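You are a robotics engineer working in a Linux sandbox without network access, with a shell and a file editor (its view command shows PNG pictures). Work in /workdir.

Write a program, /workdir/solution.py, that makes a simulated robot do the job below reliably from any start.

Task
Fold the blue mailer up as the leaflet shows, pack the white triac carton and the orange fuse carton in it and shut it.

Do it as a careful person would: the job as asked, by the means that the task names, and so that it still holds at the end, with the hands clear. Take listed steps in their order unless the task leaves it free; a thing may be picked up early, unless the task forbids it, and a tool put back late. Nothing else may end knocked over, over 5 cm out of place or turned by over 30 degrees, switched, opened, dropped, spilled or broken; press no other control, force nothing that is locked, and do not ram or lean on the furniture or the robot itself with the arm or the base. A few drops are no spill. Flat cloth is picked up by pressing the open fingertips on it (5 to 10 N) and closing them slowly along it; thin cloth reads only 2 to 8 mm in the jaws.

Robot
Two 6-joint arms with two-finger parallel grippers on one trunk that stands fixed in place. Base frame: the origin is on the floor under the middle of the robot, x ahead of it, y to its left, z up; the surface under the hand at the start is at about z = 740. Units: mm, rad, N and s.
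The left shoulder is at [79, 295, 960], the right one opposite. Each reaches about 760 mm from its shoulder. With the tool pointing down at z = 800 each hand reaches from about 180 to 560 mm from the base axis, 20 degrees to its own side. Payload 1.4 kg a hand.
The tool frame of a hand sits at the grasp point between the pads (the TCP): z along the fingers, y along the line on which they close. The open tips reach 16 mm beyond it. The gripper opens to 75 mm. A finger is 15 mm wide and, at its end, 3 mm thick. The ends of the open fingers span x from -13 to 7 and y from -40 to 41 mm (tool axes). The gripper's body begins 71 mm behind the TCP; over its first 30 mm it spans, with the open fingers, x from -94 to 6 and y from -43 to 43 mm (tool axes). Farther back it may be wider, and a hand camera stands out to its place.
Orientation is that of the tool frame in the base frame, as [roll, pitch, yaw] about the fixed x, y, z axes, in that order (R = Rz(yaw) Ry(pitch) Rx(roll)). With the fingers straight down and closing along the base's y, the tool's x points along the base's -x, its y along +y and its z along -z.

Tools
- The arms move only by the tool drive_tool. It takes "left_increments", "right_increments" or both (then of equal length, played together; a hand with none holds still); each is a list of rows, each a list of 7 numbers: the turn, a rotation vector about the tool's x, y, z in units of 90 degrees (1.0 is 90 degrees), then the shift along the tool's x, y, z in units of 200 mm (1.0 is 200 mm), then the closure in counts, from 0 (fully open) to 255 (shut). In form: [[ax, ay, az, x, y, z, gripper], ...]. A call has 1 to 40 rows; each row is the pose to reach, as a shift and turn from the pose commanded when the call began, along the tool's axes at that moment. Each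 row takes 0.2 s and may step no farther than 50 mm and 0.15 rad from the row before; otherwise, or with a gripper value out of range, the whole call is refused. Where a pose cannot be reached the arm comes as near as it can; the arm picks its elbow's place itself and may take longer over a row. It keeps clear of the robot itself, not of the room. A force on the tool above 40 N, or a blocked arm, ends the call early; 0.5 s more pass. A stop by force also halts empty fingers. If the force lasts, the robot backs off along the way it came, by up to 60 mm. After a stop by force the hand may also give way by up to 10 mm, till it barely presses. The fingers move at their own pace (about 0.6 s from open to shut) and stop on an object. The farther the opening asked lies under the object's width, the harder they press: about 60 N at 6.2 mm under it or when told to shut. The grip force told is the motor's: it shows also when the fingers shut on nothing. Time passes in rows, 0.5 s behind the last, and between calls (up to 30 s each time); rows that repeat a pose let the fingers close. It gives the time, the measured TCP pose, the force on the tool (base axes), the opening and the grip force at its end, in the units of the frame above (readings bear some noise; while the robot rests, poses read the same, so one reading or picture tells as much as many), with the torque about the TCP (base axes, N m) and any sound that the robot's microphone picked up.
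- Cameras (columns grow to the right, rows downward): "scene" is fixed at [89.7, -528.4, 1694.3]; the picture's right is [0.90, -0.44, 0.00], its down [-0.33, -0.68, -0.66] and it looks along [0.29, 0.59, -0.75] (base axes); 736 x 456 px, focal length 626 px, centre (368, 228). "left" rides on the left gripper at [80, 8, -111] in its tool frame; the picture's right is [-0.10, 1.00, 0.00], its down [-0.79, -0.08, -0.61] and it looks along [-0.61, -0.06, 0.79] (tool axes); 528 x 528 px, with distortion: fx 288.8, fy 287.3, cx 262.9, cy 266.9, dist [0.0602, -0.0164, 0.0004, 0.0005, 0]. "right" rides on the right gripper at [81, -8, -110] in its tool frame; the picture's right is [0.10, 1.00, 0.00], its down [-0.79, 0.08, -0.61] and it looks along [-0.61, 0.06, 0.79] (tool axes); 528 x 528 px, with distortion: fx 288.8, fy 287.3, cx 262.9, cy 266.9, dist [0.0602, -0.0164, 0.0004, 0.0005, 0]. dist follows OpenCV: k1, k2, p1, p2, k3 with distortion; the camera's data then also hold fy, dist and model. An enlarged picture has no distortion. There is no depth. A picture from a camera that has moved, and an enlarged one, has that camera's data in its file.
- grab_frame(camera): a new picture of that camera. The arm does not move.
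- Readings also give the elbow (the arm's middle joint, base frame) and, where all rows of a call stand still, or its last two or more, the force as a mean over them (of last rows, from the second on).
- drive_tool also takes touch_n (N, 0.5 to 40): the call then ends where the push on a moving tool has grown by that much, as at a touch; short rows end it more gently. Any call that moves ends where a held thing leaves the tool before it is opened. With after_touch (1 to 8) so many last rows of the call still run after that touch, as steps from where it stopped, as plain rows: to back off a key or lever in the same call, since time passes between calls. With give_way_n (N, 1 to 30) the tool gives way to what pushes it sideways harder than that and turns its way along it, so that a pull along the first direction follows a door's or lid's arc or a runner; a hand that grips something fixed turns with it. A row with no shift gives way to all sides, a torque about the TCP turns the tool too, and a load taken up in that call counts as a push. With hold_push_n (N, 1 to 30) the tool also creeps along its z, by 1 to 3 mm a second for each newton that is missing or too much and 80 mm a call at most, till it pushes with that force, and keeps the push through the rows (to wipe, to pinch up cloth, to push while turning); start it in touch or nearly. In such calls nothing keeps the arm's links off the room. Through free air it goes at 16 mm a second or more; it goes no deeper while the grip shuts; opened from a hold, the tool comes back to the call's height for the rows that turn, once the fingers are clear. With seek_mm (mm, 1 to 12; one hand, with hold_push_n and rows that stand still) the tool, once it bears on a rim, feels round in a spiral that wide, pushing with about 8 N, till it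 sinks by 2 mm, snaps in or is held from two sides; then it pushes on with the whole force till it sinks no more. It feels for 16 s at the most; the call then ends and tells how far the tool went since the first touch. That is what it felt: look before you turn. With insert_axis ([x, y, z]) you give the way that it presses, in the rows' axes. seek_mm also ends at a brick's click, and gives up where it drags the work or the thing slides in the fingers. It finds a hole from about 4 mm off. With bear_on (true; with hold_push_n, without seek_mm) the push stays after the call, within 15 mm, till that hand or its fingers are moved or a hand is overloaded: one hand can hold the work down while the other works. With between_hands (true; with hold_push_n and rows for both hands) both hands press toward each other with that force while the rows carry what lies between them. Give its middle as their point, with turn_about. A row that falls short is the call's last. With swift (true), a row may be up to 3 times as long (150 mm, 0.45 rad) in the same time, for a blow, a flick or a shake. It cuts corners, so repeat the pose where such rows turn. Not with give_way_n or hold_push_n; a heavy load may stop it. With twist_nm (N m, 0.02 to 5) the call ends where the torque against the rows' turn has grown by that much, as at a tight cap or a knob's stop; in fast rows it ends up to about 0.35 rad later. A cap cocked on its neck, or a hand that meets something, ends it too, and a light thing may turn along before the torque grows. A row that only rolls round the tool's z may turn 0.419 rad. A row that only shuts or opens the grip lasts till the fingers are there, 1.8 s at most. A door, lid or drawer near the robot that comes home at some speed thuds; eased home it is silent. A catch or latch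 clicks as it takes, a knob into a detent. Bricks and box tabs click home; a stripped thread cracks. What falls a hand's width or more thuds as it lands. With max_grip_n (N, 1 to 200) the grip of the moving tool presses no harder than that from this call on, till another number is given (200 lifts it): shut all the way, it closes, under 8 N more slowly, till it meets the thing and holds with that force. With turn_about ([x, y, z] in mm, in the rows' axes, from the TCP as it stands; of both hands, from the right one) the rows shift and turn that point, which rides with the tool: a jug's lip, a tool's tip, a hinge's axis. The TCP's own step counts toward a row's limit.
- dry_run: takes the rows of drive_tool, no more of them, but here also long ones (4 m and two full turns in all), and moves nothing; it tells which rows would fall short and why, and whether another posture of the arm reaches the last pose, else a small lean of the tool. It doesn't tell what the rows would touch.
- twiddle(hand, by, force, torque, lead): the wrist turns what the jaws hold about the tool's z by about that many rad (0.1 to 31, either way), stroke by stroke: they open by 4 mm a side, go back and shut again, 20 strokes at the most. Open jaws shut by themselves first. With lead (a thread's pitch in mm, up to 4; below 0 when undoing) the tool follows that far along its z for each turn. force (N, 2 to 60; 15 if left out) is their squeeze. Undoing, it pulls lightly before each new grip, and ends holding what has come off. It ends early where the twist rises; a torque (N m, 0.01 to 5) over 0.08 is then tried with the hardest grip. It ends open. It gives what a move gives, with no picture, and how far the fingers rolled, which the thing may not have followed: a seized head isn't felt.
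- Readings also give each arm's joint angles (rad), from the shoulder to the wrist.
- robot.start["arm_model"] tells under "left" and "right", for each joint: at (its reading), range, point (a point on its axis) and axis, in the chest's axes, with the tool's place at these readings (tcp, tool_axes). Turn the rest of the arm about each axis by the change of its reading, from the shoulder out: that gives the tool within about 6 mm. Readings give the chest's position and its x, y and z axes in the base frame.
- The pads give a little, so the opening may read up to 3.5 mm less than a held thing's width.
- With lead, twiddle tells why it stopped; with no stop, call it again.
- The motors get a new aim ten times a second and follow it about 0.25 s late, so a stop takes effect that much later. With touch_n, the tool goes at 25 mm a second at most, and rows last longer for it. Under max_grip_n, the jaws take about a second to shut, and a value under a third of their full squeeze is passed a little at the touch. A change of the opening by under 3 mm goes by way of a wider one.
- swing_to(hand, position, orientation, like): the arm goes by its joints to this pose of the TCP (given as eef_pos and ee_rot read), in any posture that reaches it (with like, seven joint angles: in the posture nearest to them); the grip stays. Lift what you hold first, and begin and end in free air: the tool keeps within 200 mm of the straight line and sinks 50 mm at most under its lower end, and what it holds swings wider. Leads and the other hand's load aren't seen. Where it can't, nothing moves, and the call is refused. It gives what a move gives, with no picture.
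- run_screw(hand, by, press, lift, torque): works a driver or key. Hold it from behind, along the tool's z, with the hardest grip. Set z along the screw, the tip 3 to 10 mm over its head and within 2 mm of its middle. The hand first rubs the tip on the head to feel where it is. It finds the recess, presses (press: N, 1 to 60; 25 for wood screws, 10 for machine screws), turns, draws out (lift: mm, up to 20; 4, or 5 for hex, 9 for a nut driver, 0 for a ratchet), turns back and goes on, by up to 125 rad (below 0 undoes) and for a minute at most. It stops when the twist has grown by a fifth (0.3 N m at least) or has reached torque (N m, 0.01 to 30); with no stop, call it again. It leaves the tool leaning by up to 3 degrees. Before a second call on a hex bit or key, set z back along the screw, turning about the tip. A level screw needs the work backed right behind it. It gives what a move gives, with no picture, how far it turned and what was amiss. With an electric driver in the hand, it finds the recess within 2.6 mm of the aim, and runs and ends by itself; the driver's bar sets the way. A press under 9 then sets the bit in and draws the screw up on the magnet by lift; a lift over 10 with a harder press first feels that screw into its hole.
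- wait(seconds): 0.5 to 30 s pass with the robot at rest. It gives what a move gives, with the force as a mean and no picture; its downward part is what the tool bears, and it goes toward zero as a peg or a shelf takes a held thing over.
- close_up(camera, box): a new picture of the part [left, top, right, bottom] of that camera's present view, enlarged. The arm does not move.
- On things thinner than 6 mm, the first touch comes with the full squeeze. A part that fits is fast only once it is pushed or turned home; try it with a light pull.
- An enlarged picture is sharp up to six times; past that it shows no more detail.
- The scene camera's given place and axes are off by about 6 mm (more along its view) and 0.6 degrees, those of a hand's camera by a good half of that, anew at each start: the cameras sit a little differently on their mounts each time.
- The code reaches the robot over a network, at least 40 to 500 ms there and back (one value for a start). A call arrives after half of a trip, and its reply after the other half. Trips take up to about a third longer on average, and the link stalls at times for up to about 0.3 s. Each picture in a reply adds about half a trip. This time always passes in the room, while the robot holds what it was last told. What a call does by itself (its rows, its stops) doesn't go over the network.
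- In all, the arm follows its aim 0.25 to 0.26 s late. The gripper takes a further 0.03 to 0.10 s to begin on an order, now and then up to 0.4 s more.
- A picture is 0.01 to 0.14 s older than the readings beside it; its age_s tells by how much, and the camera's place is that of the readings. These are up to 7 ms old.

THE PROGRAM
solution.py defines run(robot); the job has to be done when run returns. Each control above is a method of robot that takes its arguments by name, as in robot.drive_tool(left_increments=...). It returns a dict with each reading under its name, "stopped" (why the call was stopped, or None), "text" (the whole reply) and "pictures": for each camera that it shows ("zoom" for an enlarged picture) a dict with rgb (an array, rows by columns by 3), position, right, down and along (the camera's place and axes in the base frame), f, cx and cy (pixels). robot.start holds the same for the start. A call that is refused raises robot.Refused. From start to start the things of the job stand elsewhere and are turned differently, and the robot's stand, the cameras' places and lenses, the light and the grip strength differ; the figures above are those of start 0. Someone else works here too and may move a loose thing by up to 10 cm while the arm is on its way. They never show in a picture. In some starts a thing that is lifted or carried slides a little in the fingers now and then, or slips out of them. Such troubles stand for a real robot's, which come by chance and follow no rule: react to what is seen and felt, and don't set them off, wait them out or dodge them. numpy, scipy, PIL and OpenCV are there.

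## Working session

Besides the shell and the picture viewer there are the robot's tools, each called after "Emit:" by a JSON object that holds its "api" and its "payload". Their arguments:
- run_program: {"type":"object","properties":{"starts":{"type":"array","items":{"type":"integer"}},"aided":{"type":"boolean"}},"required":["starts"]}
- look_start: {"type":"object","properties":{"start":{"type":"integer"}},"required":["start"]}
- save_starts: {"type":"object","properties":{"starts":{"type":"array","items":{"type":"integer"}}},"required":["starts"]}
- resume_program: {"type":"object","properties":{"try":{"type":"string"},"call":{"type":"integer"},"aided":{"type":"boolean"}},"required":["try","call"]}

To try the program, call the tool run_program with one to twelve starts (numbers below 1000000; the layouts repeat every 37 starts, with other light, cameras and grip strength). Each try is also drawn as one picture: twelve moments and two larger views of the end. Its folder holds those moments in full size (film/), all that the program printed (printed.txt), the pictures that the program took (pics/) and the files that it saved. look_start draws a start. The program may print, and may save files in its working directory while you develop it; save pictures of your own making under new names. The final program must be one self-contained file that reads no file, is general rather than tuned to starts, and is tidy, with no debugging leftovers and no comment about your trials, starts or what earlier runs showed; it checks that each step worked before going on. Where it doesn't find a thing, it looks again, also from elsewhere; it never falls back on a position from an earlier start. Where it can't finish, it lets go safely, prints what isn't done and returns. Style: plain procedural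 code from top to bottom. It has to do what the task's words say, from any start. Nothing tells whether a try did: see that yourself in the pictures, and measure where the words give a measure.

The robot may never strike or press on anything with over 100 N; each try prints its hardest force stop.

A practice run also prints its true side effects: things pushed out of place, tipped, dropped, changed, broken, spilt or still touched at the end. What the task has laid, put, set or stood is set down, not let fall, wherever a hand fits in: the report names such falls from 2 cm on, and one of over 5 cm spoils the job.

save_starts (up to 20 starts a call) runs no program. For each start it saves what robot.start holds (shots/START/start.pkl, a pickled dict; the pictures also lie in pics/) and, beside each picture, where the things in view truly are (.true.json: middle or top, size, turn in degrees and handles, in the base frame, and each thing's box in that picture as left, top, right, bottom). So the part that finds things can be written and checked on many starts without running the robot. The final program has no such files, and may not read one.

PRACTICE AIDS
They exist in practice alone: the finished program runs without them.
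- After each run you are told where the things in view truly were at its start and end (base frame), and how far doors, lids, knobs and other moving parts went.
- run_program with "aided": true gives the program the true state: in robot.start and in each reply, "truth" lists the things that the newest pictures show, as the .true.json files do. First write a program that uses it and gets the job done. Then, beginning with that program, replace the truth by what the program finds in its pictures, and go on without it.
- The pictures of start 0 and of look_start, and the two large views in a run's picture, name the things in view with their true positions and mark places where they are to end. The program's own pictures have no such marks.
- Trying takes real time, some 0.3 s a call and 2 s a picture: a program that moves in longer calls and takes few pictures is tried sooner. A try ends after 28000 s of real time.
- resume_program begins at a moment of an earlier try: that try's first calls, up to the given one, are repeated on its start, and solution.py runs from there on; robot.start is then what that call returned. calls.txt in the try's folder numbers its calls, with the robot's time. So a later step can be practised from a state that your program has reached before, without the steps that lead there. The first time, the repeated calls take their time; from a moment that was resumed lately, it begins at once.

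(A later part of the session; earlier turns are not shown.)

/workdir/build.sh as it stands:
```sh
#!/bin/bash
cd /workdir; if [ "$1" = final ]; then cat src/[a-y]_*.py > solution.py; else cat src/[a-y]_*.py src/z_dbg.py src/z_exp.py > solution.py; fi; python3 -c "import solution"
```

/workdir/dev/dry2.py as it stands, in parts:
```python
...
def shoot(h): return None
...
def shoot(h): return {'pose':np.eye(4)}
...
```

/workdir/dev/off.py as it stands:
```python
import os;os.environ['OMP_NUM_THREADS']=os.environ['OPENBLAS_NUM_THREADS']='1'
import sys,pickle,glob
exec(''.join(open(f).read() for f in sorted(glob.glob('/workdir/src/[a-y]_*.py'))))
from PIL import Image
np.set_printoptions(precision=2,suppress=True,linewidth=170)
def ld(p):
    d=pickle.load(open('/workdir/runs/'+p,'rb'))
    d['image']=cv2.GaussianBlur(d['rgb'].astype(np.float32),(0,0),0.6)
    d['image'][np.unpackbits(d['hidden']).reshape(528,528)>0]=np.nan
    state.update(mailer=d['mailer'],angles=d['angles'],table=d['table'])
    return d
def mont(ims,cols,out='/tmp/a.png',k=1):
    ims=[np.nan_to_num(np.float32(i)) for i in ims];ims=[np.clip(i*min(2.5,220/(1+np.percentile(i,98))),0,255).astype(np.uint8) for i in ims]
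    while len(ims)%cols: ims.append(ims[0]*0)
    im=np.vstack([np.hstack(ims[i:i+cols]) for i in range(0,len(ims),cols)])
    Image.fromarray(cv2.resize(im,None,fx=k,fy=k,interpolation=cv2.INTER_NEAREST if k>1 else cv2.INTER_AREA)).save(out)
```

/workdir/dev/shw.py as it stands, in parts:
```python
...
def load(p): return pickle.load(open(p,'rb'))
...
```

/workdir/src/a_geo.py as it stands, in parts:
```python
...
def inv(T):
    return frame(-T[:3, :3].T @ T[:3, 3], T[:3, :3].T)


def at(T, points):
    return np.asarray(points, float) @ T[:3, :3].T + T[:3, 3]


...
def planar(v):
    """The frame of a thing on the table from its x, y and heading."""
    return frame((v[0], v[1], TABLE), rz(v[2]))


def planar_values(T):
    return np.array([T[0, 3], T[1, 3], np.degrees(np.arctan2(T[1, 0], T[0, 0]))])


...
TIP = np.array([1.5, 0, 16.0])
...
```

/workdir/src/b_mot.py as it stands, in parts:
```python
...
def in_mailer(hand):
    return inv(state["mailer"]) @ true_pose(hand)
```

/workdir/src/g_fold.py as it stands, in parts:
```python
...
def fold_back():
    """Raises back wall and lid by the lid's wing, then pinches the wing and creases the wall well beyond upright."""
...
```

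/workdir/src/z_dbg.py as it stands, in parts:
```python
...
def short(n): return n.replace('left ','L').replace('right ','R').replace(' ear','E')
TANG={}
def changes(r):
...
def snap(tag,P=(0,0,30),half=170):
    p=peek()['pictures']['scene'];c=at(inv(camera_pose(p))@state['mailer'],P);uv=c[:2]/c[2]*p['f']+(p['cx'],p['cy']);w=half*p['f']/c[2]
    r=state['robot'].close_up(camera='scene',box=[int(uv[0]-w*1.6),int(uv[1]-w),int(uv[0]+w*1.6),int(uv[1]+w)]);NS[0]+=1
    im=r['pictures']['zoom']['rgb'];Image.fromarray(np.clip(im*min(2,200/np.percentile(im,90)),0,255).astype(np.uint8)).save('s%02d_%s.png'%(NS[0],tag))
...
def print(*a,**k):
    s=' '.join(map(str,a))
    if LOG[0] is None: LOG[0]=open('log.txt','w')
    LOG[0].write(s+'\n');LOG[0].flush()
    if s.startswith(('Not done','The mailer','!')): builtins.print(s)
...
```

View /workdir/runs/060_start3/film.png

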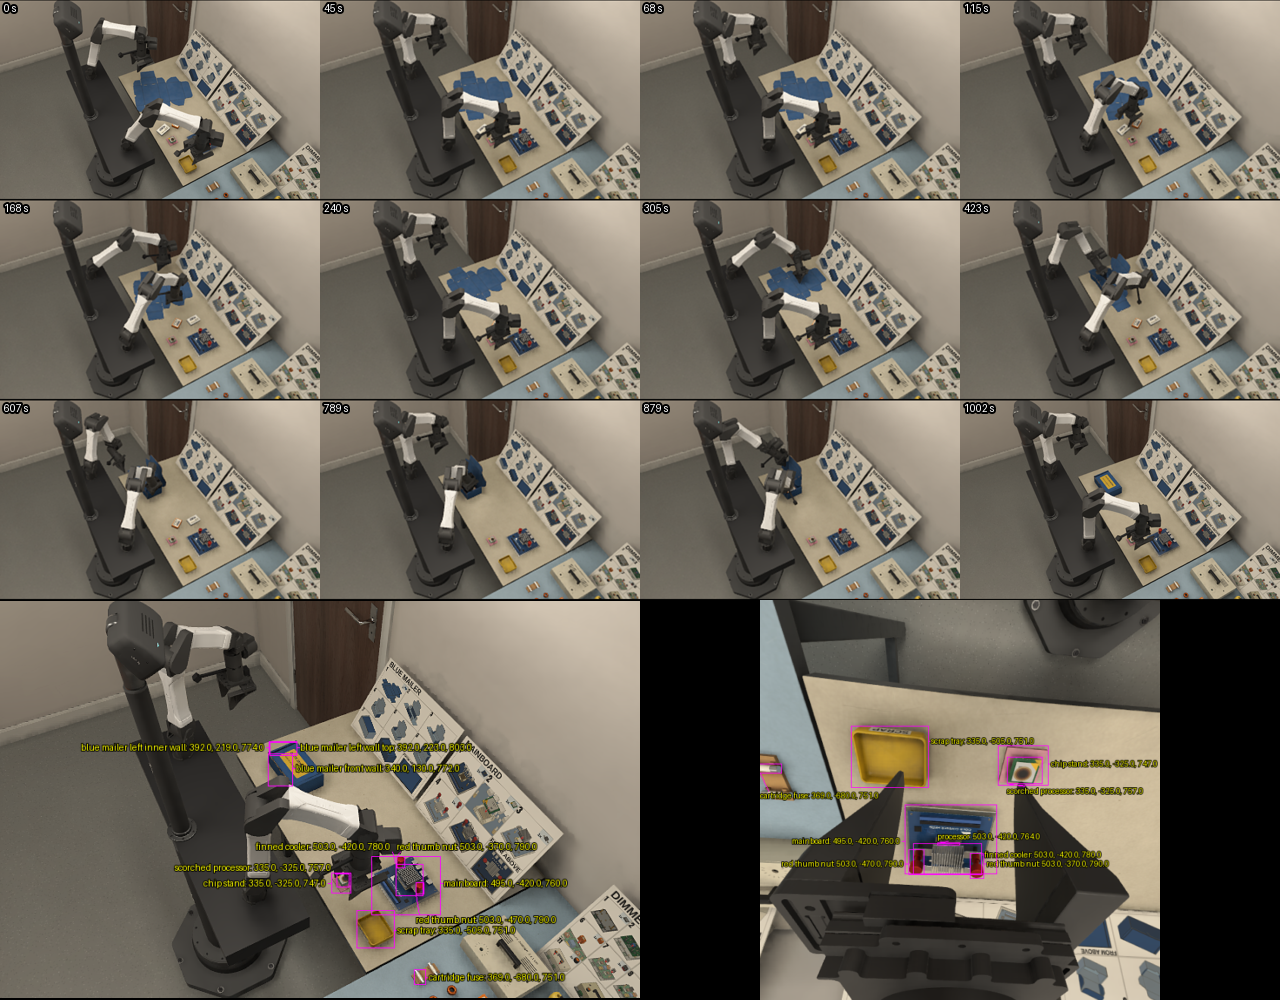

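```bash
cd /workdir; cat > /tmp/t.py <<'E'
exec(open('/workdir/dev/off.py').read())
ims=[]
for s in (0,1,2,3,6,9,10):
    f=sorted(glob.glob('/workdir/runs/060_start%d/shot*.pkl'%s))[-1];p=ld(f[14:]);t=p['tang']
    M=planar(t['blue mailer'][[0,1,3]])
    print(s,{k:v for k,v in t.items() if k in('lid','flap','left wing','right wing','back','front')},[ (planar_values(inv(M)@planar(v[[0,1,3]])).round(),v[2],v[4]) for k,v in t.items() if 'carton' in k])
    ims.append(p['rgb'][:330,60:460])
mont(ims,4)
E
python3 /tmp/t.py
```

```text
0 {'back': 91.3, 'front': 87.2, 'lid': 91.1, 'right wing': 92.1, 'left wing': 90.2, 'flap': 88.5} [(array([38.,  3., 90.]), np.float64(752.0), np.float64(0.0)), (array([-33.,   8.,  91.]), np.float64(752.0), np.float64(0.0))]
1 {'back': 91.3, 'front': 87.4, 'left wing': 96.0, 'lid': 91.1, 'right wing': 92.8, 'flap': 88.5} [(array([36.,  3., 90.]), np.float64(752.0), np.float64(0.0)), (array([-35.,   7., -90.]), np.float64(752.0), np.float64(0.0))]
2 {'back': 91.3, 'front': 87.1, 'left wing': 89.1, 'lid': 91.0, 'right wing': 93.4, 'flap': 88.5} [(array([37.,  4., 90.]), np.float64(752.0), np.float64(0.0)), (array([-35.,   1.,  89.]), np.float64(752.0), np.float64(0.0))]
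3 {'front': 87.5, 'back': 91.3, 'left wing': 91.3, 'lid': 91.1, 'right wing': 92.0, 'flap': 88.4} [(array([37.,  5., 91.]), np.float64(752.0), np.float64(0.0)), (array([-34.,   4., -90.]), np.float64(752.0), np.float64(0.0))]
6 {'front': 87.1, 'back': 91.3, 'lid': 91.1, 'right wing': 92.8, 'left wing': 91.7, 'flap': 88.4} [(array([ 37.,   3., -91.]), np.float64(752.0), np.float64(0.0)), (array([-35.,   7., -91.]), np.float64(752.0), np.float64(0.0))]
9 {'back': 91.3, 'front': 86.9, 'left wing': 89.0, 'lid': 91.0, 'flap': 88.5, 'right wing': 93.1} [(array([38.,  2., 89.]), np.float64(752.0), np.float64(0.0)), (array([-34.,   6., -90.]), np.float64(752.0), np.float64(0.0))]
10 {'back': 91.3, 'front': 87.0, 'lid': 91.2, 'right wing': 90.6, 'left wing': 96.0, 'flap': 88.4} [(array([37., -1., 90.]), np.float64(752.0), np.float64(0.0)), (array([-37.,   1., -90.]), np.float64(752.0), np.float64(0.0))]
```

View /tmp/a.png

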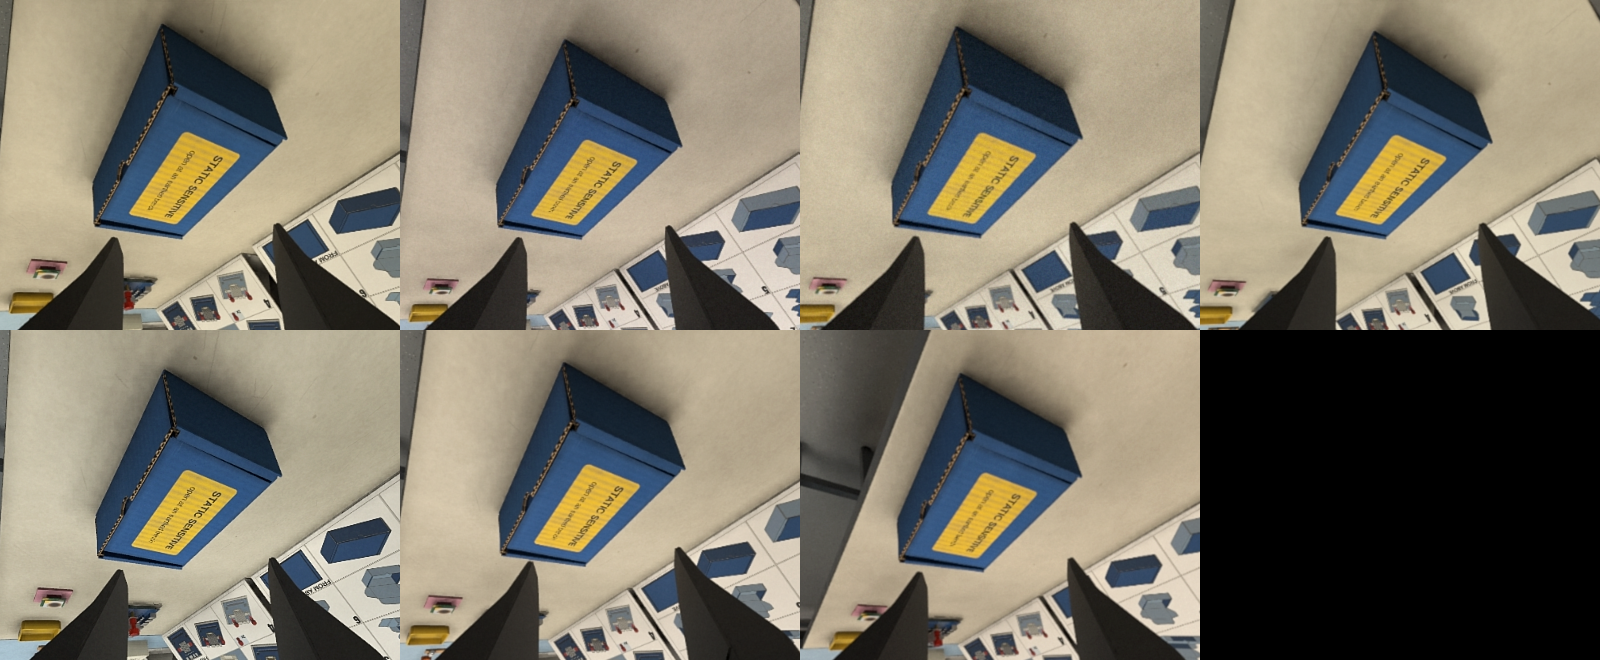

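```bash
cd /workdir; for s in 11 12; do echo == $s; awk '/SAVED walls/{f=1} f' runs/060_start$s/log.txt | awk '/SAVED earsright/{g=1} g||/press_down|NOTE|MEAS/' | cut -c1-210 | head -24; done
```

```text
== 11
press_down:1337 #206 l [-67  17  13] off [ 2 -2  1] F [-1  0  2] g0.0/43 back=78
press_down:1338 #207 l [-69  10  -4] off [ -7 -12  -7] F [  1   0 -24] g0.0/44 blue[403, 117, 741, -87, 0]
  MEASURE #225 r True moved [ 2.2 -0.7 -0.3] {} err [-1.4  0.2  0.1]
SAVED earsright call 226 t 487.0
scoop:1364 #227 r [212  -8  63] off [ 0  1 -2] F [0 0 1] g59.9/0 
scoop:1367 #228 r [207  -8  10] off [2 2 0] F [ 0  0 -1] g59.9/0 
scoop:1368 #229 r [190  -7   3] off [-1  3  0] F [-4  0 -3] g60.2/1 
scoop:1369 #230 r [190  -7  11] off [-2  3  1] F [-4  0  0] g60.2/2 Router=3
scoop:1370 #231 r [190  -7  14] off [-2  1  2] F [-4  0  0] g60.2/1 Rtop=2
scoop:1373 #232 r [182  -4  38] off [-4  1  3] F [-1  0  2] g60.0/1 Rinner=6 Router=10 Rtop=6
fold_side:1580 #233 r [ 74   0 114] off [-3  0  1] F [-1  0  0] g30.6/0 back=77 RbackE=89 RfrontE=89 Router=88
fold_side:1582 #234 r [160  -1  64] off [ 0 -1 -1] F [0 1 0] g24.5/0 RbackE=80 RfrontE=86 Rinner=1 Router=41 Rtop=1
fold_side:1584 #235 r [211   0  61] off [-1  0 -2] F [1 0 2] g30.6/0 
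fold_side:1585 #236 r [119   0 102] off [-4  0  2] F [-1  0  0] g66.1/0 RbackE=90 RfrontE=90 Rinner=4 Router=90 Rtop=5
fold_side:1587 #237 r [86 -3 92] off [-8 -3 -4] F [-1 -1  0] g66.1/0 RbackE=93 Rinner=14 Rtop=37
fold_side:1588 #238 r [75 -2 68] off [ 0 -2 -2] F [ 0  0 -1] g66.1/0 RbackE=98 Rinner=32 Rtop=62
fold_side:1592 #239 r [78 -2 48] off [ 5 -2 -5] F [ 1  0 -3] g62.1/0 Rinner=63 Rtop=56
fold_side:1592 #240 r [72 -4 33] off [-1 -4 -7] F [ 1  0 -1] g54.3/0 RbackE=89 Rinner=74 Router=88
fold_side:1592 #241 r [77 -2 30] off [-1 -2  0] F [ 0  1 -2] g39.1/2 RbackE=92 Rinner=96 Router=90 Rtop=46
   NOTE #242 ['stopped in row 2 (right hand): the held thing left the tool; the commanded pose is now the measured one']
   NOTE #243 ['stopped in row 3 (right hand): the held thing left the tool; the commanded pose is now the measured one']
fold_side:1592 #244 r [82  2 31] off [-2  2  5] F [ 0  0 -1] g28.3/4 blue[405, 117, 741, -87, 0] RbackE=89 Rinner=110 Rtop=42
fold_side:1592 #245 r [87  2 31] off [-1  2  5] F [ 0  0 -1] g18.2/25 Rinner=117 Rtop=47
lock_side:1604 #246 r [86  1 31] off [-4 16  6] F [ 0 -2  1] g18.1/18 back=78 Rinner=115 Rtop=49
== 12
press_down:1337 #224 l [-69  17  10] off [ 1 -2 -3] F [-1  0  1] g0.0/40 back=78
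press_down:1338 #225 l [-67  12   0] off [ -5 -10  -4] F [  2   1 -28] g0.0/40 blue[356, 143, 741, -84, 0]
  MEASURE #243 r True moved [ 4.2 -2.   0.5] {} err [-1.8  2.8 -0.7]
SAVED earsright call 244 t 516.9
scoop:1364 #245 r [212 -10  65] off [ 1 -1  0] F [0 0 0] g59.9/0 
scoop:1367 #246 r [206  -9  12] off [0 0 1] F [ 0  0 -1] g59.9/0 
scoop:1368 #247 r [191  -8   4] off [0 2 1] F [-3  0 -2] g60.3/2 
scoop:1369 #248 r [191  -7  10] off [ 0  2 -1] F [-4  0  0] g60.3/2 Router=2
scoop:1370 #249 r [191  -8  13] off [0 1 1] F [-4  0  0] g60.3/2 
scoop:1373 #250 r [187  -3  36] off [1 1 0] F [-3  0  1] g60.3/1 Rinner=4 Router=7 Rtop=5
fold_side:1580 #251 r [ 76   0 113] off [-2  0  0] F [-1  0  1] g29.6/1 RbackE=89 RfrontE=89 Router=88 Rtop=7
fold_side:1582 #252 r [162  -1  64] off [ 2 -1 -1] F [-1  1 -2] g23.7/0 RbackE=83 RfrontE=87 Rinner=1 Router=41 Rtop=1
fold_side:1584 #253 r [214   0  62] off [ 2  0 -2] F [ 0  0 -1] g29.6/0 
fold_side:1585 #254 r [120   0 102] off [-4  0  1] F [-1  0  0] g65.5/0 RbackE=90 RfrontE=90 Rinner=5 Router=90 Rtop=6
fold_side:1587 #255 r [88 -3 92] off [-7 -3 -4] F [-1 -1  0] g65.5/0 RbackE=93 Rinner=14 Rtop=38
fold_side:1588 #256 r [77 -1 69] off [ 3 -1 -2] F [ 0  0 -2] g65.5/0 RbackE=99 Rinner=30 Rtop=64
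fold_side:1592 #257 r [81 -2 48] off [ 7 -2 -6] F [ 0  0 -2] g62.5/0 RbackE=96 Rinner=67 Rtop=54
fold_side:1592 #258 r [72 -2 36] off [-1 -2 -4] F [ 0  0 -2] g54.8/1 RbackE=92 Rinner=75 Rtop=52
fold_side:1592 #259 r [78 -1 31] off [ 0 -1  1] F [ 0  1 -3] g38.5/5 Rinner=98 Rtop=43
fold_side:1592 #260 r [83 -1 32] off [-1 -1  6] F [ 0  1 -3] g29.6/11 RbackE=90 Rinner=109 Rtop=41
fold_side:1592 #261 r [88  0 31] off [0 0 5] F [ 0  1 -2] g19.6/38 Rinner=119
lock_side:1604 #262 r [86 -3 31] off [-4 12  6] F [ 1 -2  0] g20.0/28 Rinner=116 Rtop=45
lock_side:1605 #263 r [87 -3 31] off [-3 12  6] F [ 0 -2  0] g18.5/26 back=77 Rtop=47
lock_side:1606 #264 r [88 -3 31] off [-2 12  6] F [ 0 -2  0] g15.5/25 Rinner=117 Rtop=50
```

```bash
cd /workdir; cut -c1-170 runs/060_start14/log.txt | grep -v "look_at\|calibrate\|rest:" | head -42; grep -B2 -A3 "NOTE.*force" runs/060_start{6,10}/log.txt | cut -c17-230
```

```text
hover:950 #38 r [298 -46  68] off [ 0 -2 -1] F [0 0 0] g75.0/0 
take:975 #40 r [285 -47  14] off [ 1 -2  0] F [0 0 0] g75.0/0 
take:977 #41 r [285 -47   7] off [ 1 -1  1] F [ 0  0 -1] g75.0/0 
take:978 #42 r [286 -46   5] off [ 1 -1 -1] F [0 0 1] g47.6/22 
pick_up:988 #43 r [287 -46  45] off [ 3 -1 -1] F [0 0 0] g47.6/21 white[312, -63, 789, -84, 0]
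carry:969 #44 r [468  -2  46] off [ 0 -4  0] F [0 0 1] g47.6/22 white[371, -250, 790, -171, 0]
set_down:998 #45 r [470  -5   4] off [ 2 -7 -2] F [ 0  1 -2] g47.6/22 white[369, -252, 749, -171, 0]
set_down:999 #46 r [470  -7   2] off [ 2 -9 -4] F [0 0 1] g56.6/0 
set_down:1001 #47 r [470   1  36] off [ 1 -1  0] F [0 0 0] g56.6/0 
hover:950 #57 r [257 184  70] off [-1 -3  1] F [ 0  1 -1] g74.6/0 
take:975 #59 r [270 201  18] off [1 0 3] F [ 0 -1  1] g74.6/0 orange[500, 23, 749, 110, 0]
take:977 #60 r [270 201   8] off [1 0 1] F [0 0 0] g74.6/0 
take:978 #61 r [271 199   2] off [ 1 -2 -6] F [ 0 -1  2] g0.0/8 
pick_up:988 #62 r [271 200  44] off [ 1 -1 -3] F [0 0 0] g0.0/7 
pick_up:991 #63 r [270 201  45] off [ 1  0 -2] F [0 0 0] g75.0/0 
hover:950 #73 r [227 152  67] off [0 0 1] F [0 0 0] g75.0/0 
hover:949 #75 r [227 152  82] off [0 0 2] F [ 0  0 -1] g75.0/0 
hover:950 #76 r [201 143  67] off [ 1 -1 -4] F [0 0 1] g75.0/0 
take:975 #78 r [188 140  14] off [-2 -1  0] F [0 0 0] g75.0/0 
take:977 #79 r [188 140   5] off [-2 -1 -1] F [0 0 0] g75.0/0 
take:978 #80 r [189 139   3] off [-1 -2 -3] F [0 0 1] g43.6/21 
pick_up:988 #81 r [189 139  40] off [-1 -2 -6] F [0 0 0] g43.6/21 orange[498, 21, 785, 111, 0]
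set_down:998 #82 r [192 135   3] off [ 2 -6 -3] F [ 0  1 -3] g43.6/21 orange[495, 19, 749, 111, 1]
set_down:999 #83 r [191 136   1] off [ 1 -5 -5] F [ 0  0 -2] g52.6/0 
set_down:1001 #84 r [188 139  39] off [-1 -2  3] F [0 0 0] g52.6/0 
Not done: fold the mailer, pack the cartons, shut the lid (there is no free spot for the orange carton).
let_go:1889 #85 l [-207 -101  164] off [ 1 -4  0] F [0 0 2] g75.0/0 
let_go:1890 #86 l [-207 -101  164] off [ 1 -4  0] F [0 0 2] g75.0/0 
let_go:1889 #87 r [188 139  40] off [-1 -2  4] F [ 0  0 -1] g52.6/0 
let_go:1890 #88 r [189 139  38] off [-1 -2  2] F [0 0 0] g72.5/0 
let_go:1891 #89 r [189 141 128] off [-1  0 -2] F [-1  1 -1] g72.5/0 
log.txt-fold_front:1430 #244 r [ 64 -25  17] off [2 2 0] F [-2  2 -4] g2.7/54 back=23 front=146 LfrontE=-27 RfrontE=-20
log.txt-fold_front:1432 #246 r [ 63 -55  35] off [1 2 1] F [-1  0 -3] g2.4/53 front=90 LfrontE=-13 RfrontE=-9
log.txt:   NOTE #247 ['stopped in row 1 (left hand): the force on the tool passed its limit at 40 N (the readings are from after the stop); the commanded pose is now the mea']
log.txt-fold_front:1433 #247 r [ 64 -55  34] off [0 0 0] F [ 1 -1  1] g40.5/0 front=87
log.txt-fold_front:1435 #248 r [101 -55 107] off [0 0 0] F [-1  0 -1] g40.5/0 
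log.txt-fold_front:1437 #249 l [-65  14  -3] off [  1 -16  -7] F [ -1  -1 -23] g0.0/0 

/log.txt-shut_lid:1853 #439 l [-24  18 158] off [  0 -10   6] F [ 1  1 -4] g23.0/4 
/log.txt-   NOTE #440 ['stopped in row 3 (left hand): the held thing left the tool; the commanded pose is now the measured one']
/log.txt:   NOTE #441 ['stopped in row 3 (right hand): the force on the tool passed its limit at 40 N (the readings are from after the stop); the commanded pose is now the me']
/log.txt-shut_lid:1853 #441 l [-23  10 153] off [0 0 0] F [ 0 -1  1] g21.7/3 lid=19 flap=125
/log.txt-shut_lid:1853 #442 l [-23  -6 142] off [ 1 -7  5] F [ 3  2 -7] g21.7/2 lid=30 flap=126
/log.txt-shut_lid:1853 #443 l [-21 -16 126] off [ 3 -5  1] F [ 1  2 -4] g21.7/3 blue[392, 125, 741, -87, 0] lid=43 orange[394, 88, 752, 3, 0] white[393, 160, 752, -177, 0]
```

```bash
cd /workdir; for s in 11 12; do echo == $s; awk '/lock_side/{f=1} f' runs/060_start$s/log.txt | cut -c1-200 | head -34; done; echo; echo == 3;  awk '/SAVED earsright/{f=1} f' runs/060_start3/log.txt | cut -c1-200 | sed -n 11,26p
```

```text
== 11
lock_side:1604 #246 r [86  1 31] off [-4 16  6] F [ 0 -2  1] g18.1/18 back=78 Rinner=115 Rtop=49
lock_side:1605 #247 r [88 -1 30] off [-2 14  5] F [ 0 -2  0] g10.1/26 Rinner=124 Rtop=52
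lock_side:1606 #248 r [87  0 30] off [-3 15  6] F [ 0 -2  0] g14.1/6 Rinner=122 Rtop=48
lock_side:1607 #249 r [89  0 30] off [-1 15  5] F [ 0 -2  0] g10.8/8 back=80 Rtop=52
lock_side:1610 #250 r [91 -2 23] off [ 1 13 -2] F [  0  -2 -10] g10.6/7 Rtop=56
lock_side:1610 #251 r [93 -9  4] off [  3   6 -21] F [ 1 -3 -9] g10.4/6 
lock_side:1610 #252 r [93 -9  3] off [  3   7 -22] F [  1  -3 -15] g10.3/5 Rinner=120 Rtop=59
lock_side:1611 #253 r [91 -9  6] off [  1   7 -11] F [ 1 -3  6] g8.7/27 
lock_side:1612 #254 r [ 90 -12   8] off [ 0  3 -9] F [ 1 -2  4] g14.8/1 Rtop=56
lock_side:1604 #255 r [ 88 -13  20] off [-2  2 -5] F [ 1 -1  3] g14.8/1 Rtop=52
lock_side:1605 #256 r [ 91 -13  20] off [ 1  2 -5] F [ 0 -1  2] g8.4/34 Rtop=58
lock_side:1606 #257 r [ 90 -13  22] off [ 0  2 -3] F [ 0 -1  1] g12.5/1 Rtop=55
lock_side:1607 #258 r [ 91 -13  22] off [ 1  2 -3] F [ 0 -1  1] g8.6/22 Rtop=59
lock_side:1610 #259 r [ 92 -15  21] off [ 2  1 -4] F [  0  -1 -11] g8.6/22 
lock_side:1610 #260 r [ 93 -15  21] off [ 3  0 -4] F [  0  -1 -17] g8.6/22 
lock_side:1610 #261 r [ 93 -15  16] off [ 3  0 -9] F [  0  -1 -21] g8.7/23 Rtop=61
lock_side:1611 #262 r [ 91 -13  17] off [1 2 0] F [0 0 0] g8.7/22 
lock_side:1612 #263 r [ 90 -13  17] off [0 2 0] F [0 0 1] g14.6/1 Rinner=118 Rtop=58
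lock_side:1604 #264 r [ 89 -14  21] off [-1  1 -4] F [ 0 -1  2] g14.8/0 Rtop=56
lock_side:1605 #265 r [ 91 -14  21] off [ 1  1 -4] F [ 0 -1  1] g8.4/40 Rinner=121 Rtop=58
lock_side:1606 #266 r [ 90 -15  22] off [ 0  1 -3] F [0 0 1] g13.5/1 Rinner=119 Rtop=56
lock_side:1607 #267 r [ 91 -15  23] off [ 1  1 -2] F [ 0 -1  1] g9.5/4 Rtop=59
lock_side:1610 #268 r [ 92 -17  17] off [ 2 -2 -8] F [ 0 -1 -9] g9.3/3 
lock_side:1610 #269 r [ 93 -17  17] off [ 3 -2 -8] F [  0  -1 -15] g8.4/32 
lock_side:1610 #270 r [ 93 -18  14] off [  3  -2 -11] F [  0  -1 -21] g8.6/33 Rtop=61
lock_side:1611 #271 r [ 91 -16  15] off [ 1 -1 -2] F [0 0 1] g8.6/33 
lock_side:1612 #272 r [ 90 -16  15] off [ 0 -1 -2] F [0 0 1] g15.6/1 Rtop=57
lock_side:1604 #273 r [ 90 -15  21] off [ 0  0 -4] F [0 0 1] g12.0/2 Rinner=120 Rtop=55
lock_side:1605 #274 r [ 91 -16  21] off [ 1 -1 -4] F [0 0 1] g8.4/39 Rtop=58
lock_side:1606 #275 r [ 90 -15  24] off [ 0  0 -1] F [0 0 0] g12.7/1 Rinner=118 Rtop=57
lock_side:1607 #276 r [ 91 -15  24] off [ 1  0 -1] F [0 0 0] g8.6/22 Rinner=120 Rtop=59
lock_side:1610 #277 r [ 92 -16  23] off [ 2 -1 -2] F [  0   0 -12] g8.6/23 
lock_side:1610 #278 r [ 93 -16  22] off [ 3 -1 -3] F [  0   0 -17] g8.6/23 
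lock_side:1610 #279 r [ 93 -17  18] off [ 3 -1 -7] F [  0  -1 -22] g8.7/23 Rinner=119 Rtop=61
== 12
lock_side:1604 #262 r [86 -3 31] off [-4 12  6] F [ 1 -2  0] g20.0/28 Rinner=116 Rtop=45
lock_side:1605 #263 r [87 -3 31] off [-3 12  6] F [ 0 -2  0] g18.5/26 back=77 Rtop=47
lock_side:1606 #264 r [88 -3 31] off [-2 12  6] F [ 0 -2  0] g15.5/25 Rinner=117 Rtop=50
lock_side:1607 #265 r [86 -3 32] off [-4 12  7] F [ 0 -1 -1] g19.2/8 Rinner=113
lock_side:1610 #266 r [88 -5 25] off [-2 10  1] F [  0  -2 -10] g18.5/5 back=79 Rtop=52
lock_side:1610 #267 r [ 90 -14   4] off [  0   2 -21] F [ 2 -3 -8] g18.1/4 Rinner=120 Rtop=50
lock_side:1610 #268 r [ 91 -13   2] off [  1   3 -23] F [  2  -3 -15] g18.1/3 
lock_side:1611 #269 r [ 90 -13  11] off [ 0  2 -6] F [ 1 -2  3] g14.1/3 Rtop=52
lock_side:1612 #270 r [ 90 -14  11] off [ 0  1 -6] F [ 0 -1  3] g18.1/0 
lock_side:1604 #271 r [ 90 -14  20] off [ 0  1 -5] F [ 0 -1  2] g14.8/2 back=81
lock_side:1605 #272 r [ 93 -15  20] off [ 3  0 -5] F [ 0 -1  1] g8.5/36 Rtop=58
lock_side:1606 #273 r [ 91 -14  23] off [ 1  1 -2] F [0 0 0] g11.8/5 Rinner=122 Rtop=54
lock_side:1607 #274 r [ 93 -14  23] off [ 3  1 -2] F [-1  0  0] g8.9/9 Rinner=120 Rtop=59
lock_side:1610 #275 r [ 94 -16  21] off [ 4 -1 -4] F [  0   0 -12] g8.9/9 
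lock_side:1610 #276 r [ 94 -17  19] off [ 4 -2 -6] F [  0  -1 -16] g8.9/9 
lock_side:1610 #277 r [ 96 -19   3] off [  6  -3 -22] F [  2  -2 -16] g9.2/10 
lock_side:1611 #278 r [ 93 -17   6] off [  3  -2 -11] F [ 1 -1  4] g9.2/10 
lock_side:1612 #279 r [ 93 -17   6] off [  3  -1 -11] F [ 1 -1  5] g15.2/1 Rinner=118 Rtop=58
lock_side:1604 #280 r [ 90 -17  18] off [ 0 -2 -6] F [0 0 2] g15.2/1 Rtop=53
lock_side:1605 #281 r [ 93 -18  19] off [ 3 -2 -6] F [0 0 2] g8.5/32 Rinner=121 Rtop=58
lock_side:1606 #282 r [ 93 -17  18] off [ 3 -2 -7] F [0 0 2] g13.3/1 Rinner=119
lock_side:1607 #283 r [ 94 -17  18] off [ 4 -2 -7] F [0 0 2] g8.5/34 Rinner=121
lock_side:1610 #284 r [ 94 -19  17] off [ 4 -3 -8] F [  0  -1 -10] g8.5/34 
lock_side:1610 #285 r [ 95 -20  16] off [ 5 -5 -9] F [  0  -1 -15] g8.5/34 
lock_side:1610 #286 r [ 96 -20  13] off [  6  -5 -12] F [  0  -1 -21] g8.5/34 Rinner=119 Rtop=60
lock_side:1611 #287 r [ 93 -18  16] off [ 3 -2 -1] F [ 0  1 -1] g8.5/34 
lock_side:1612 #288 r [ 93 -17  16] off [ 3 -2 -1] F [0 1 0] g15.5/0 Rinner=118 Rtop=57
lock_side:1604 #289 r [ 91 -17  20] off [ 1 -2 -5] F [0 0 1] g14.8/1 Rtop=53
lock_side:1605 #290 r [ 93 -18  21] off [ 3 -2 -4] F [0 0 1] g8.5/33 Rinner=122 Rtop=58
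lock_side:1606 #291 r [ 91 -18  21] off [ 1 -2 -4] F [0 0 1] g12.9/2 Rinner=119 Rtop=56
lock_side:1607 #292 r [ 93 -18  21] off [ 3 -2 -4] F [0 0 1] g8.9/20 Rinner=120 Rtop=59
lock_side:1610 #293 r [ 94 -19  19] off [ 4 -4 -6] F [  0   0 -11] g8.9/20 
lock_side:1610 #294 r [ 95 -20  18] off [ 5 -4 -6] F [  0   0 -16] g8.9/20 
lock_side:1610 #295 r [ 96 -20  14] off [  6  -5 -11] F [  1  -1 -21] g8.9/20 Rinner=119 Rtop=61

== 3
fold_side:1585 #247 r [120   0 102] off [-3  0  2] F [-1  0 -1] g66.0/0 back=86 RbackE=90 RfrontE=90 Rinner=4 Router=90 Rtop=5
fold_side:1587 #248 r [88 -3 91] off [-6 -3 -5] F [-2 -1 -1] g65.8/0 Rinner=14 Rtop=37
fold_side:1588 #249 r [76 -3 66] off [ 2 -3 -4] F [ 0  0 -1] g66.0/0 Rinner=12 Rtop=82
fold_side:1592 #250 r [80 -3 48] off [ 6 -3 -6] F [ 1 -1 -2] g62.1/0 Rinner=22 Rtop=94
fold_side:1592 #251 r [73 -4 33] off [ 0 -4 -7] F [1 0 0] g54.1/0 Rinner=32 Rtop=96
fold_side:1592 #252 r [77 -3 28] off [-1 -3 -2] F [ 0  0 -1] g40.3/1 Rinner=41 Rtop=98
fold_side:1592 #253 r [83 -2 25] off [-1 -2 -1] F [ 0  0 -1] g26.3/1 Rinner=58
fold_side:1592 #254 r [86 -2 26] off [-2 -2  0] F [1 1 0] g19.0/20 Rinner=82 Rtop=83
   NOTE #255 ['stopped in row 3 (right hand): the held thing left the tool; the commanded pose is now the measured one']
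lock_side:1604 #256 r [85 -6 27] off [-5  9  2] F [ 1 -2  2] g17.4/7 blue[398, 134, 741, -86, 0] Rinner=86
lock_side:1605 #257 r [88 -6 27] off [-2  9  3] F [ 0 -1  1] g8.8/28 Rinner=110 Rtop=70
lock_side:1606 #258 r [ 90 -12  26] off [0 3 2] F [0 0 0] g13.5/1 
lock_side:1607 #259 r [ 88 -12  26] off [-2  4  2] F [0 0 0] g9.9/5 
lock_side:1610 #260 r [ 89 -15  19] off [-1  0 -5] F [  1   0 -10] g10.1/6 
   NOTE #261 ['heard: click, click']
lock_side:1610 #261 r [ 92 -22   2] off [  2  -7 -23] F [  2  -2 -10] g8.8/28 Rinner=100 Rtop=81
```

```bash
cd /workdir; for s in 11 12 3; do echo == $s; awk '/SAVED front/{f=1} /SAVED walls/{f=0} f' runs/060_start$s/log.txt | cut -c1-200 ; done; for r in runs/059_* runs/060_*; do echo $r $(awk '/SAVED front/{f=1} /SAVED walls/{f=0} f' $r/log.txt | grep -o " back=[0-9]*\|'back': [0-9]*\|blue\[[^]]*\]" | tr -d '\n'); done
```

```text
== 11
SAVED front call 186 t 376.4
fold_back:1455 #187 r [191  58 111] off [ 1 -2  1] F [-1  1  0] g50.0/0 
fold_back:1456 #188 r [145 169  63] off [3 1 1] F [-2  1  0] g50.0/0 
fold_back:1457 #189 r [ 98 168  52] off [1 0 2] F [-1  0  0] g50.0/0 
fold_back:1458 #190 r [121  63 102] off [ 5  2 -5] F [-2 -1  0] g50.2/0 back=66 Rwing=11
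fold_back:1459 #191 r [120  79 100] off [ 5 -4 -3] F [-2  0  0] g2.1/51 blue[407, 111, 742, -90, 0] back=72 lid=6 Rwing=-0
fold_back:1472 #192 r [121  82  98] off [ 6 -1 -4] F [-2  1 -3] g2.1/51 back=70 lid=9
fold_back:1474 #193 l [-199  -31  119] off [ 1 -1 -1] F [0 0 0] g0.0/43 
   NOTE #194 ['stopped in row 17 (right hand): the arm was blocked; the commanded pose is now the measured one']
fold_back:1475 #194 r [111 -20  74] off [0 0 0] F [ 1 -1  1] g2.1/52 blue[401, 122, 745, -86, 4] LbackE=-2 lid=7 RbackE=-2 Rwing=-7
   NOTE #195 ['stopped in row 14 (right hand): the arm was blocked; the commanded pose is now the measured one']
fold_back:1477 #195 r [102 -12  68] off [0 0 0] F [ 3 -3  2] g2.3/52 blue[409, 132, 747, -83, 6] LbackE=-7 RbackE=-7 Rwing=-6
fold_back:1479 #197 r [114  55 102] off [-1  0 -4] F [-1  1  0] g2.1/52 blue[402, 118, 743, -86, 1] lid=1 RbackE=-2 Rwing=3
fold_back:1480 #198 r [117  53  95] off [  2  -2 -11] F [-1  2  1] g40.1/0 
fold_back:1481 #199 r [171  53 122] off [  4  -1 -16] F [-1  1  3] g40.1/0 LbackE=-2
view_box:1270 #201 r [102 -70 182] off [1 0 0] F [0 0 1] g75.0/0 
  MEASURE #202 r True moved [-7.8  7.8  2.3] {'back': 79} err [-1.2  0.1 -0.6]
stand_by:1263 #203 r [220 -19 131] off [0 1 1] F [ 0  0 -1] g75.0/0 
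== 12
SAVED front call 204 t 407.1
fold_back:1455 #205 r [190  59 110] off [ 0 -1  0] F [0 0 1] g50.0/0 
fold_back:1456 #206 r [144 168  65] off [2 0 2] F [-1  1  0] g50.0/0 
fold_back:1457 #207 r [ 96 167  53] off [-1 -1  3] F [0 0 0] g50.0/0 
fold_back:1458 #208 r [119  62 104] off [ 4  1 -3] F [-1 -1  0] g50.0/0 back=66 Rwing=11
fold_back:1459 #209 r [120  78 101] off [ 4 -5 -2] F [-2  0  0] g2.2/53 blue[356, 136, 741, -87, 0] back=71 lid=7 Rwing=1
fold_back:1472 #210 r [121  80 100] off [ 5 -3 -3] F [-1  0 -3] g2.2/53 
fold_back:1474 #211 l [-200  -31  120] off [ 0 -1  0] F [0 0 1] g0.0/41 back=69 lid=9
fold_back:1475 #212 r [116 -25  66] off [2 6 9] F [ -5   3 -15] g2.2/53 blue[353, 142, 741, -85, 0] lid=7 RbackE=-4 Rwing=-9
   NOTE #213 ['stopped in row 12 (right hand): the arm was blocked; the commanded pose is now the measured one']
fold_back:1477 #213 r [ 97 -12  73] off [0 0 0] F [ 3 -3  2] g2.2/53 blue[362, 162, 748, -81, 7] LbackE=-7 RbackE=-7 Rwing=-5
fold_back:1479 #215 r [111  56 104] off [-4  2 -2] F [0 1 0] g2.2/53 blue[354, 145, 743, -83, 1] lid=1 RbackE=-2 Rwing=2
fold_back:1480 #216 r [115  54  98] off [-1 -1 -8] F [-1  1  1] g40.0/0 blue[354, 145, 741, -84, 0]
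fold_back:1481 #217 r [170  53 120] off [  3  -1 -18] F [0 1 4] g40.0/0 LbackE=-2
view_box:1270 #219 r [104 -71 183] off [ 2 -2  0] F [0 0 0] g75.1/0 
  MEASURE #220 r True moved [-3.7  9.3  2.1] {'back': 78} err [-1.9  2.5 -0.3]
stand_by:1263 #221 r [221 -21 130] off [ 1 -1  0] F [0 0 1] g75.1/0 
== 3
SAVED front call 199 t 414.5
fold_back:1455 #200 r [192  60 109] off [ 2  0 -1] F [ 0 -1  0] g49.9/0 
fold_back:1456 #201 r [143 169  65] off [1 1 3] F [0 0 0] g49.9/0 
fold_back:1457 #202 r [ 97 167  52] off [0 0 1] F [0 0 0] g49.9/0 
fold_back:1458 #203 r [120  63 103] off [ 5  2 -3] F [-2 -1 -1] g50.2/0 back=65 Rwing=12
fold_back:1459 #204 r [121  79 100] off [ 5 -4 -2] F [-2  0  0] g2.1/50 back=71 lid=7 Rwing=1
fold_back:1472 #205 r [121  82  99] off [ 6 -1 -4] F [-2  1 -3] g2.1/50 back=68 lid=10
fold_back:1474 #206 l [-199  -33  120] off [ 1 -3  0] F [ 0  0 -1] g0.0/38 
fold_back:1475 #207 r [112 -28  64] off [-2  2  8] F [ -4   4 -14] g2.1/50 blue[390, 139, 741, -85, 0] lid=7 RbackE=-4 Rwing=-8
fold_back:1477 #208 r [102 -20  55] off [-13  10  27] F [ -2   3 -15] g2.3/50 blue[399, 151, 741, -82, 0] RbackE=-16 Rwing=-5
fold_back:1479 #210 r [116  53 104] off [ 1 -2 -2] F [0 0 0] g2.1/50 blue[394, 135, 744, -86, 1] lid=1 RbackE=-13 Rwing=2
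fold_back:1480 #211 r [116  53 104] off [ 1 -2 -2] F [0 0 0] g40.0/0 blue[394, 135, 741, -86, 0]
fold_back:1481 #212 r [167  54 138] off [1 0 0] F [0 0 0] g40.0/0 LbackE=-13
view_box:1270 #213 r [100 -68 186] off [-2  2  3] F [ 0  0 -1] g74.9/0 
  MEASURE #214 r True moved [-5.9  6.2  1.8] {'back': 86} err [-0.8  2.2 -0.2]
stand_by:1263 #215 r [222 -21 129] off [ 2 -1 -1] F [0 0 0] g74.9/0 
runs/059_start0
runs/059_start11 blue[410, 113, 741, -87, 0]'back': 25 back=14 back=18'back': 18 back=9 back=16'back': 16blue[408, 110, 741, -87, 0]blue[410, 110, 758, -87, 17]
runs/059_start14 back=66 back=71blue[393, 133, 741, -86, 0]blue[400, 147, 741, -84, 0]blue[399, 130, 743, -88, 1]blue[400, 130, 741, -88, 0]'back': 86
runs/059_start17 back=67 back=72 back=70blue[403, 134, 741, -85, 0]blue[411, 148, 741, -83, 0]blue[404, 132, 743, -86, 1] back=88'back': 85
runs/059_start4 back=67 back=73 back=70blue[398, 130, 741, -87, 0]blue[405, 143, 741, -84, 0]blue[399, 128, 743, -88, 1] back=90 back=88'back': 86
runs/059_start5 back=66 back=72 back=69blue[394, 124, 741, -86, 0]blue[400, 137, 741, -84, 0]blue[394, 122, 743, -87, 1]'back': 86
runs/059_start7 back=68 back=72 back=69blue[385, 132, 741, -86, 0]blue[393, 146, 741, -83, 0]blue[384, 130, 743, -86, 1]'back': 86
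runs/059_start8 back=66 back=72 back=70blue[358, 139, 741, -88, 0]blue[366, 154, 741, -85, 0]blue[360, 137, 743, -89, 1]'back': 86
runs/060_start0 back=66 back=70 back=68blue[387, 135, 741, -84, 0]blue[395, 148, 741, -82, 0]blue[392, 131, 743, -86, 1]blue[393, 131, 741, -86, 0] back=88'back': 86
runs/060_start1 back=66 back=72 back=70blue[389, 131, 741, -84, 0]blue[397, 145, 741, -82, 0]blue[389, 130, 743, -85, 1]blue[390, 130, 741, -85, 0]'back': 86
runs/060_start10 back=67 back=71blue[386, 125, 741, -89, 0] back=69blue[382, 133, 741, -85, 0]blue[389, 145, 741, -83, 0]blue[384, 128, 743, -87, 1]blue[384, 128, 741, -87, 0]'back': 86
runs/060_start11 back=66blue[407, 111, 742, -90, 0] back=72 back=70blue[401, 122, 745, -86, 4]blue[409, 132, 747, -83, 6]blue[402, 118, 743, -86, 1]'back': 79
runs/060_start12 back=66blue[356, 136, 741, -87, 0] back=71 back=69blue[353, 142, 741, -85, 0]blue[362, 162, 748, -81, 7]blue[354, 145, 743, -83, 1]blue[354, 145, 741, -84, 0]'back': 78
runs/060_start14
runs/060_start2 back=66blue[390, 123, 742, -86, 0] back=71 back=70blue[386, 131, 741, -83, 0]blue[394, 144, 741, -81, 0]blue[388, 128, 743, -84, 1]blue[388, 128, 741, -85, 0]'back': 87
runs/060_start3 back=65 back=71 back=68blue[390, 139, 741, -85, 0]blue[399, 151, 741, -82, 0]blue[394, 135, 744, -86, 1]blue[394, 135, 741, -86, 0]'back': 86
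runs/060_start6 back=66blue[398, 119, 742, -92, 0] back=70 back=69blue[393, 126, 742, -88, 0]blue[403, 141, 741, -85, 0]blue[396, 125, 743, -89, 1]blue[396, 125, 741, -89, 0]'back': 86
runs/060_start9 back=66 back=72 back=70blue[392, 129, 741, -85, 0]blue[399, 142, 741, -82, 0]blue[393, 124, 742, -86, 0]'back': 86
```

```bash
cd /workdir; cat > src/z_exp.py <<'E'
def allang():
    print('   ANG',{short(k):v for k,v in TANG.items() if k in('back','front','lid','right front ear','left front ear','right wing','right back ear')})
_go=go
def go(hand,*a,**k):
    r=_go(hand,*a,**k)
    if sys._getframe(1).f_code.co_name=='fold_back' and hand=='right' and at(in_mailer('right'),TIP)[1]<20:
        snap('b',(0,0,40),130);changes({'truth':LASTTRUTH[0]});allang()
        p=shoot('left');allang()
    return r
def run(robot):
    load(robot,'060_start12/state_front.pkl');fold_back()
E
./build.sh; for s in 0 1 2 3 6 9 10 11 12; do echo $s $(awk '/SAVED laid/{f=1} /SAVED earsright/{f=0} f' runs/060_start$s/log.txt | grep -o " front=[0-9]*\|RfrontE=[-0-9]*" | tr '\n' ' '); done
```

```text
0 front=5 front=9 front=44 front=78 front=143 RfrontE=-15 front=146 RfrontE=-20 front=90 RfrontE=-9 front=88 front=80 RfrontE=152 RfrontE=85 front=92 front=88
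1 front=5 front=9 front=43 front=78 front=143 RfrontE=-14 front=145 RfrontE=-18 front=89 RfrontE=-8 front=87 front=79 RfrontE=150 RfrontE=85 front=92 front=87
2 front=4 front=8 front=44 front=77 front=143 RfrontE=-14 front=144 RfrontE=-18 front=89 RfrontE=-9 front=87 front=79 RfrontE=151 RfrontE=86 front=92 front=87
3 front=2 front=5 front=8 front=45 front=78 front=142 RfrontE=-10 front=145 RfrontE=-18 front=90 RfrontE=-7 front=87 front=79 RfrontE=148 RfrontE=83 front=92 front=87
6 front=2 front=5 front=9 front=44 front=78 front=144 RfrontE=-14 RfrontE=-18 front=146 RfrontE=-20 front=90 RfrontE=-9 front=87 front=79 RfrontE=148 RfrontE=84 front=92 front=88
9 front=2 front=4 front=8 front=44 front=77 front=79 front=143 RfrontE=-14 front=145 RfrontE=-19 RfrontE=-22 front=90 RfrontE=-9 front=88 front=80 RfrontE=153 RfrontE=86 front=92 front=88
10 front=2 front=5 front=10 front=44 front=78 front=143 RfrontE=-15 front=145 RfrontE=-20 RfrontE=-22 front=90 RfrontE=-9 front=88 front=79 RfrontE=153 RfrontE=86 front=92 front=88
11 front=2 front=5 front=8 front=45 front=78 front=142 RfrontE=-14 front=144 front=89 RfrontE=-1 front=86 front=78 RfrontE=152 RfrontE=86 front=92 front=86
12 front=2 front=5 front=9 front=43 front=78 front=143 RfrontE=-13 front=145 RfrontE=-16 RfrontE=-19 front=89 RfrontE=-8 front=87 front=79 RfrontE=154 RfrontE=87 front=92 front=87
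```

Emit:
{"api": "resume_program", "payload": {"try": "060_start12", "call": 204, "aided": true}}

```text
start 12: the program ran to its end; ended at 468 s after 23 calls; force stops 0; side effects: none; picture: runs/061_start12/film.png
truly, at the start (base frame, mm): blue mailer middle [373.0, 213.0, 741.0], turned -107.0 degrees; white triac carton middle [450.0, -176.0, 749.0], turned -105.0 degrees; blue mailer inside top [377.0, 212.0, 743.0], turned -107.0 degrees; orange fuse carton middle [554.0, -33.0, 749.0], turned -46.0 degrees; scrap tray middle [335.0, -405.0, 751.0], turned -90.0 degrees; cartridge fuse middle [369.0, -580.0, 751.0], turned -90.0 degrees; red thumb nut middle [503.0, -370.0, 790.0], turned -90.0 degrees; blue mailer front wall middle [290.0, 239.0, 741.0], turned to 0.0 degrees (shut 90.0, open 0.0); fuse rest middle [390.0, -580.0, 745.0], turned -90.0 degrees; scorched processor middle [335.0, -225.0, 757.0], turned -90.0 degrees; cartridge fuse middle [413.0, -580.0, 751.0], turned -90.0 degrees; chip stand middle [335.0, -225.0, 747.0], turned -90.0 degrees; finned cooler middle [503.0, -320.0, 780.0], turned -90.0 degrees; blue mailer right front ear middle [257.0, 130.0, 741.0], turned to -0.0 degrees (shut 90.0, open 0.0); blue mailer left front ear middle [326.0, 349.0, 741.0], turned to -0.0 degrees (shut 90.0, open 0.0); blue mailer right outer wall middle [336.0, 95.0, 741.0], turned to -0.0 degrees (shut 90.0, open 0.0)
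truly, at the end (base frame, mm): blue mailer middle [353.0, 144.0, 741.0], turned -84.0 degrees; white triac carton middle [465.0, -172.0, 749.0], turned -163.0 degrees; blue mailer inside top [357.0, 145.0, 743.0], turned -84.0 degrees; orange fuse carton middle [593.0, -106.0, 749.0], turned 19.0 degrees; blue mailer left inner wall middle [333.0, 335.0, 742.0], turned to -0.0 degrees (shut 90.0, open 0.0); blue mailer left lid wing middle [422.0, 257.0, 856.0], turned to 0.2 degrees (shut 90.0, open 0.0); blue mailer left wall top middle [337.0, 302.0, 742.0], turned to -0.0 degrees (shut 90.0, open 0.0); blue mailer left front ear middle [278.0, 252.0, 770.0], turned to -12.1 degrees (shut 90.0, open 0.0); blue mailer right inner wall middle [373.0, -46.0, 742.0], turned to 0.0 degrees (shut 90.0, open 0.0); blue mailer left outer wall middle [340.0, 268.0, 742.0], turned to 0.1 degrees (shut 90.0, open 0.0); blue mailer right wall top middle [369.0, -13.0, 742.0], turned to 0.1 degrees (shut 90.0, open 0.0); blue mailer left back ear middle [405.0, 265.0, 770.0], turned to -3.0 degrees (shut 90.0, open 0.0); blue mailer right lid wing middle [443.0, 49.0, 856.0], turned to 1.5 degrees (shut 90.0, open 0.0); blue mailer right front ear middle [303.0, 24.0, 770.0], turned to -7.8 degrees (shut 90.0, open 0.0); blue mailer right outer wall middle [366.0, 21.0, 742.0], turned to 0.5 degrees (shut 90.0, open 0.0); blue mailer right back ear middle [428.0, 37.0, 770.0], turned to -3.0 degrees (shut 90.0, open 0.0)
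truly, parts that move: blue mailer front wall turns from 90 (shut) to 0 (open) degrees: 0 at the start, -0.1 to 145.6 on the way, 86.2 at the end; blue mailer right front ear turns from 90 (shut) to 0 (open) degrees: -0 at the start, -19 to -0 on the way, -7.8 at the end; blue mailer left front ear turns from 90 (shut) to 0 (open) degrees: -0 at the start, -25.8 to -0 on the way, -12.1 at the end; blue mailer right outer wall turns from 90 (shut) to 0 (open) degrees: -0 at the start, -0 to 2.8 on the way, 0.5 at the end; blue mailer right back ear turns from 90 (shut) to 0 (open) degrees: 0 at the start, -7.6 to 0.2 on the way, -3 at the end; blue mailer back wall turns from 90 (shut) to 0 (open) degrees: -0 at the start, -0 to 139.7 on the way, 81.8 at the end; blue mailer right wall top turns from 90 (shut) to 0 (open) degrees: 0 at the start, 0 to 0.1 on the way, 0.1 at the end; blue mailer right lid wing turns from 90 (shut) to 0 (open) degrees: 0 at the start, -9.1 to 11 on the way, 1.5 at the end
```

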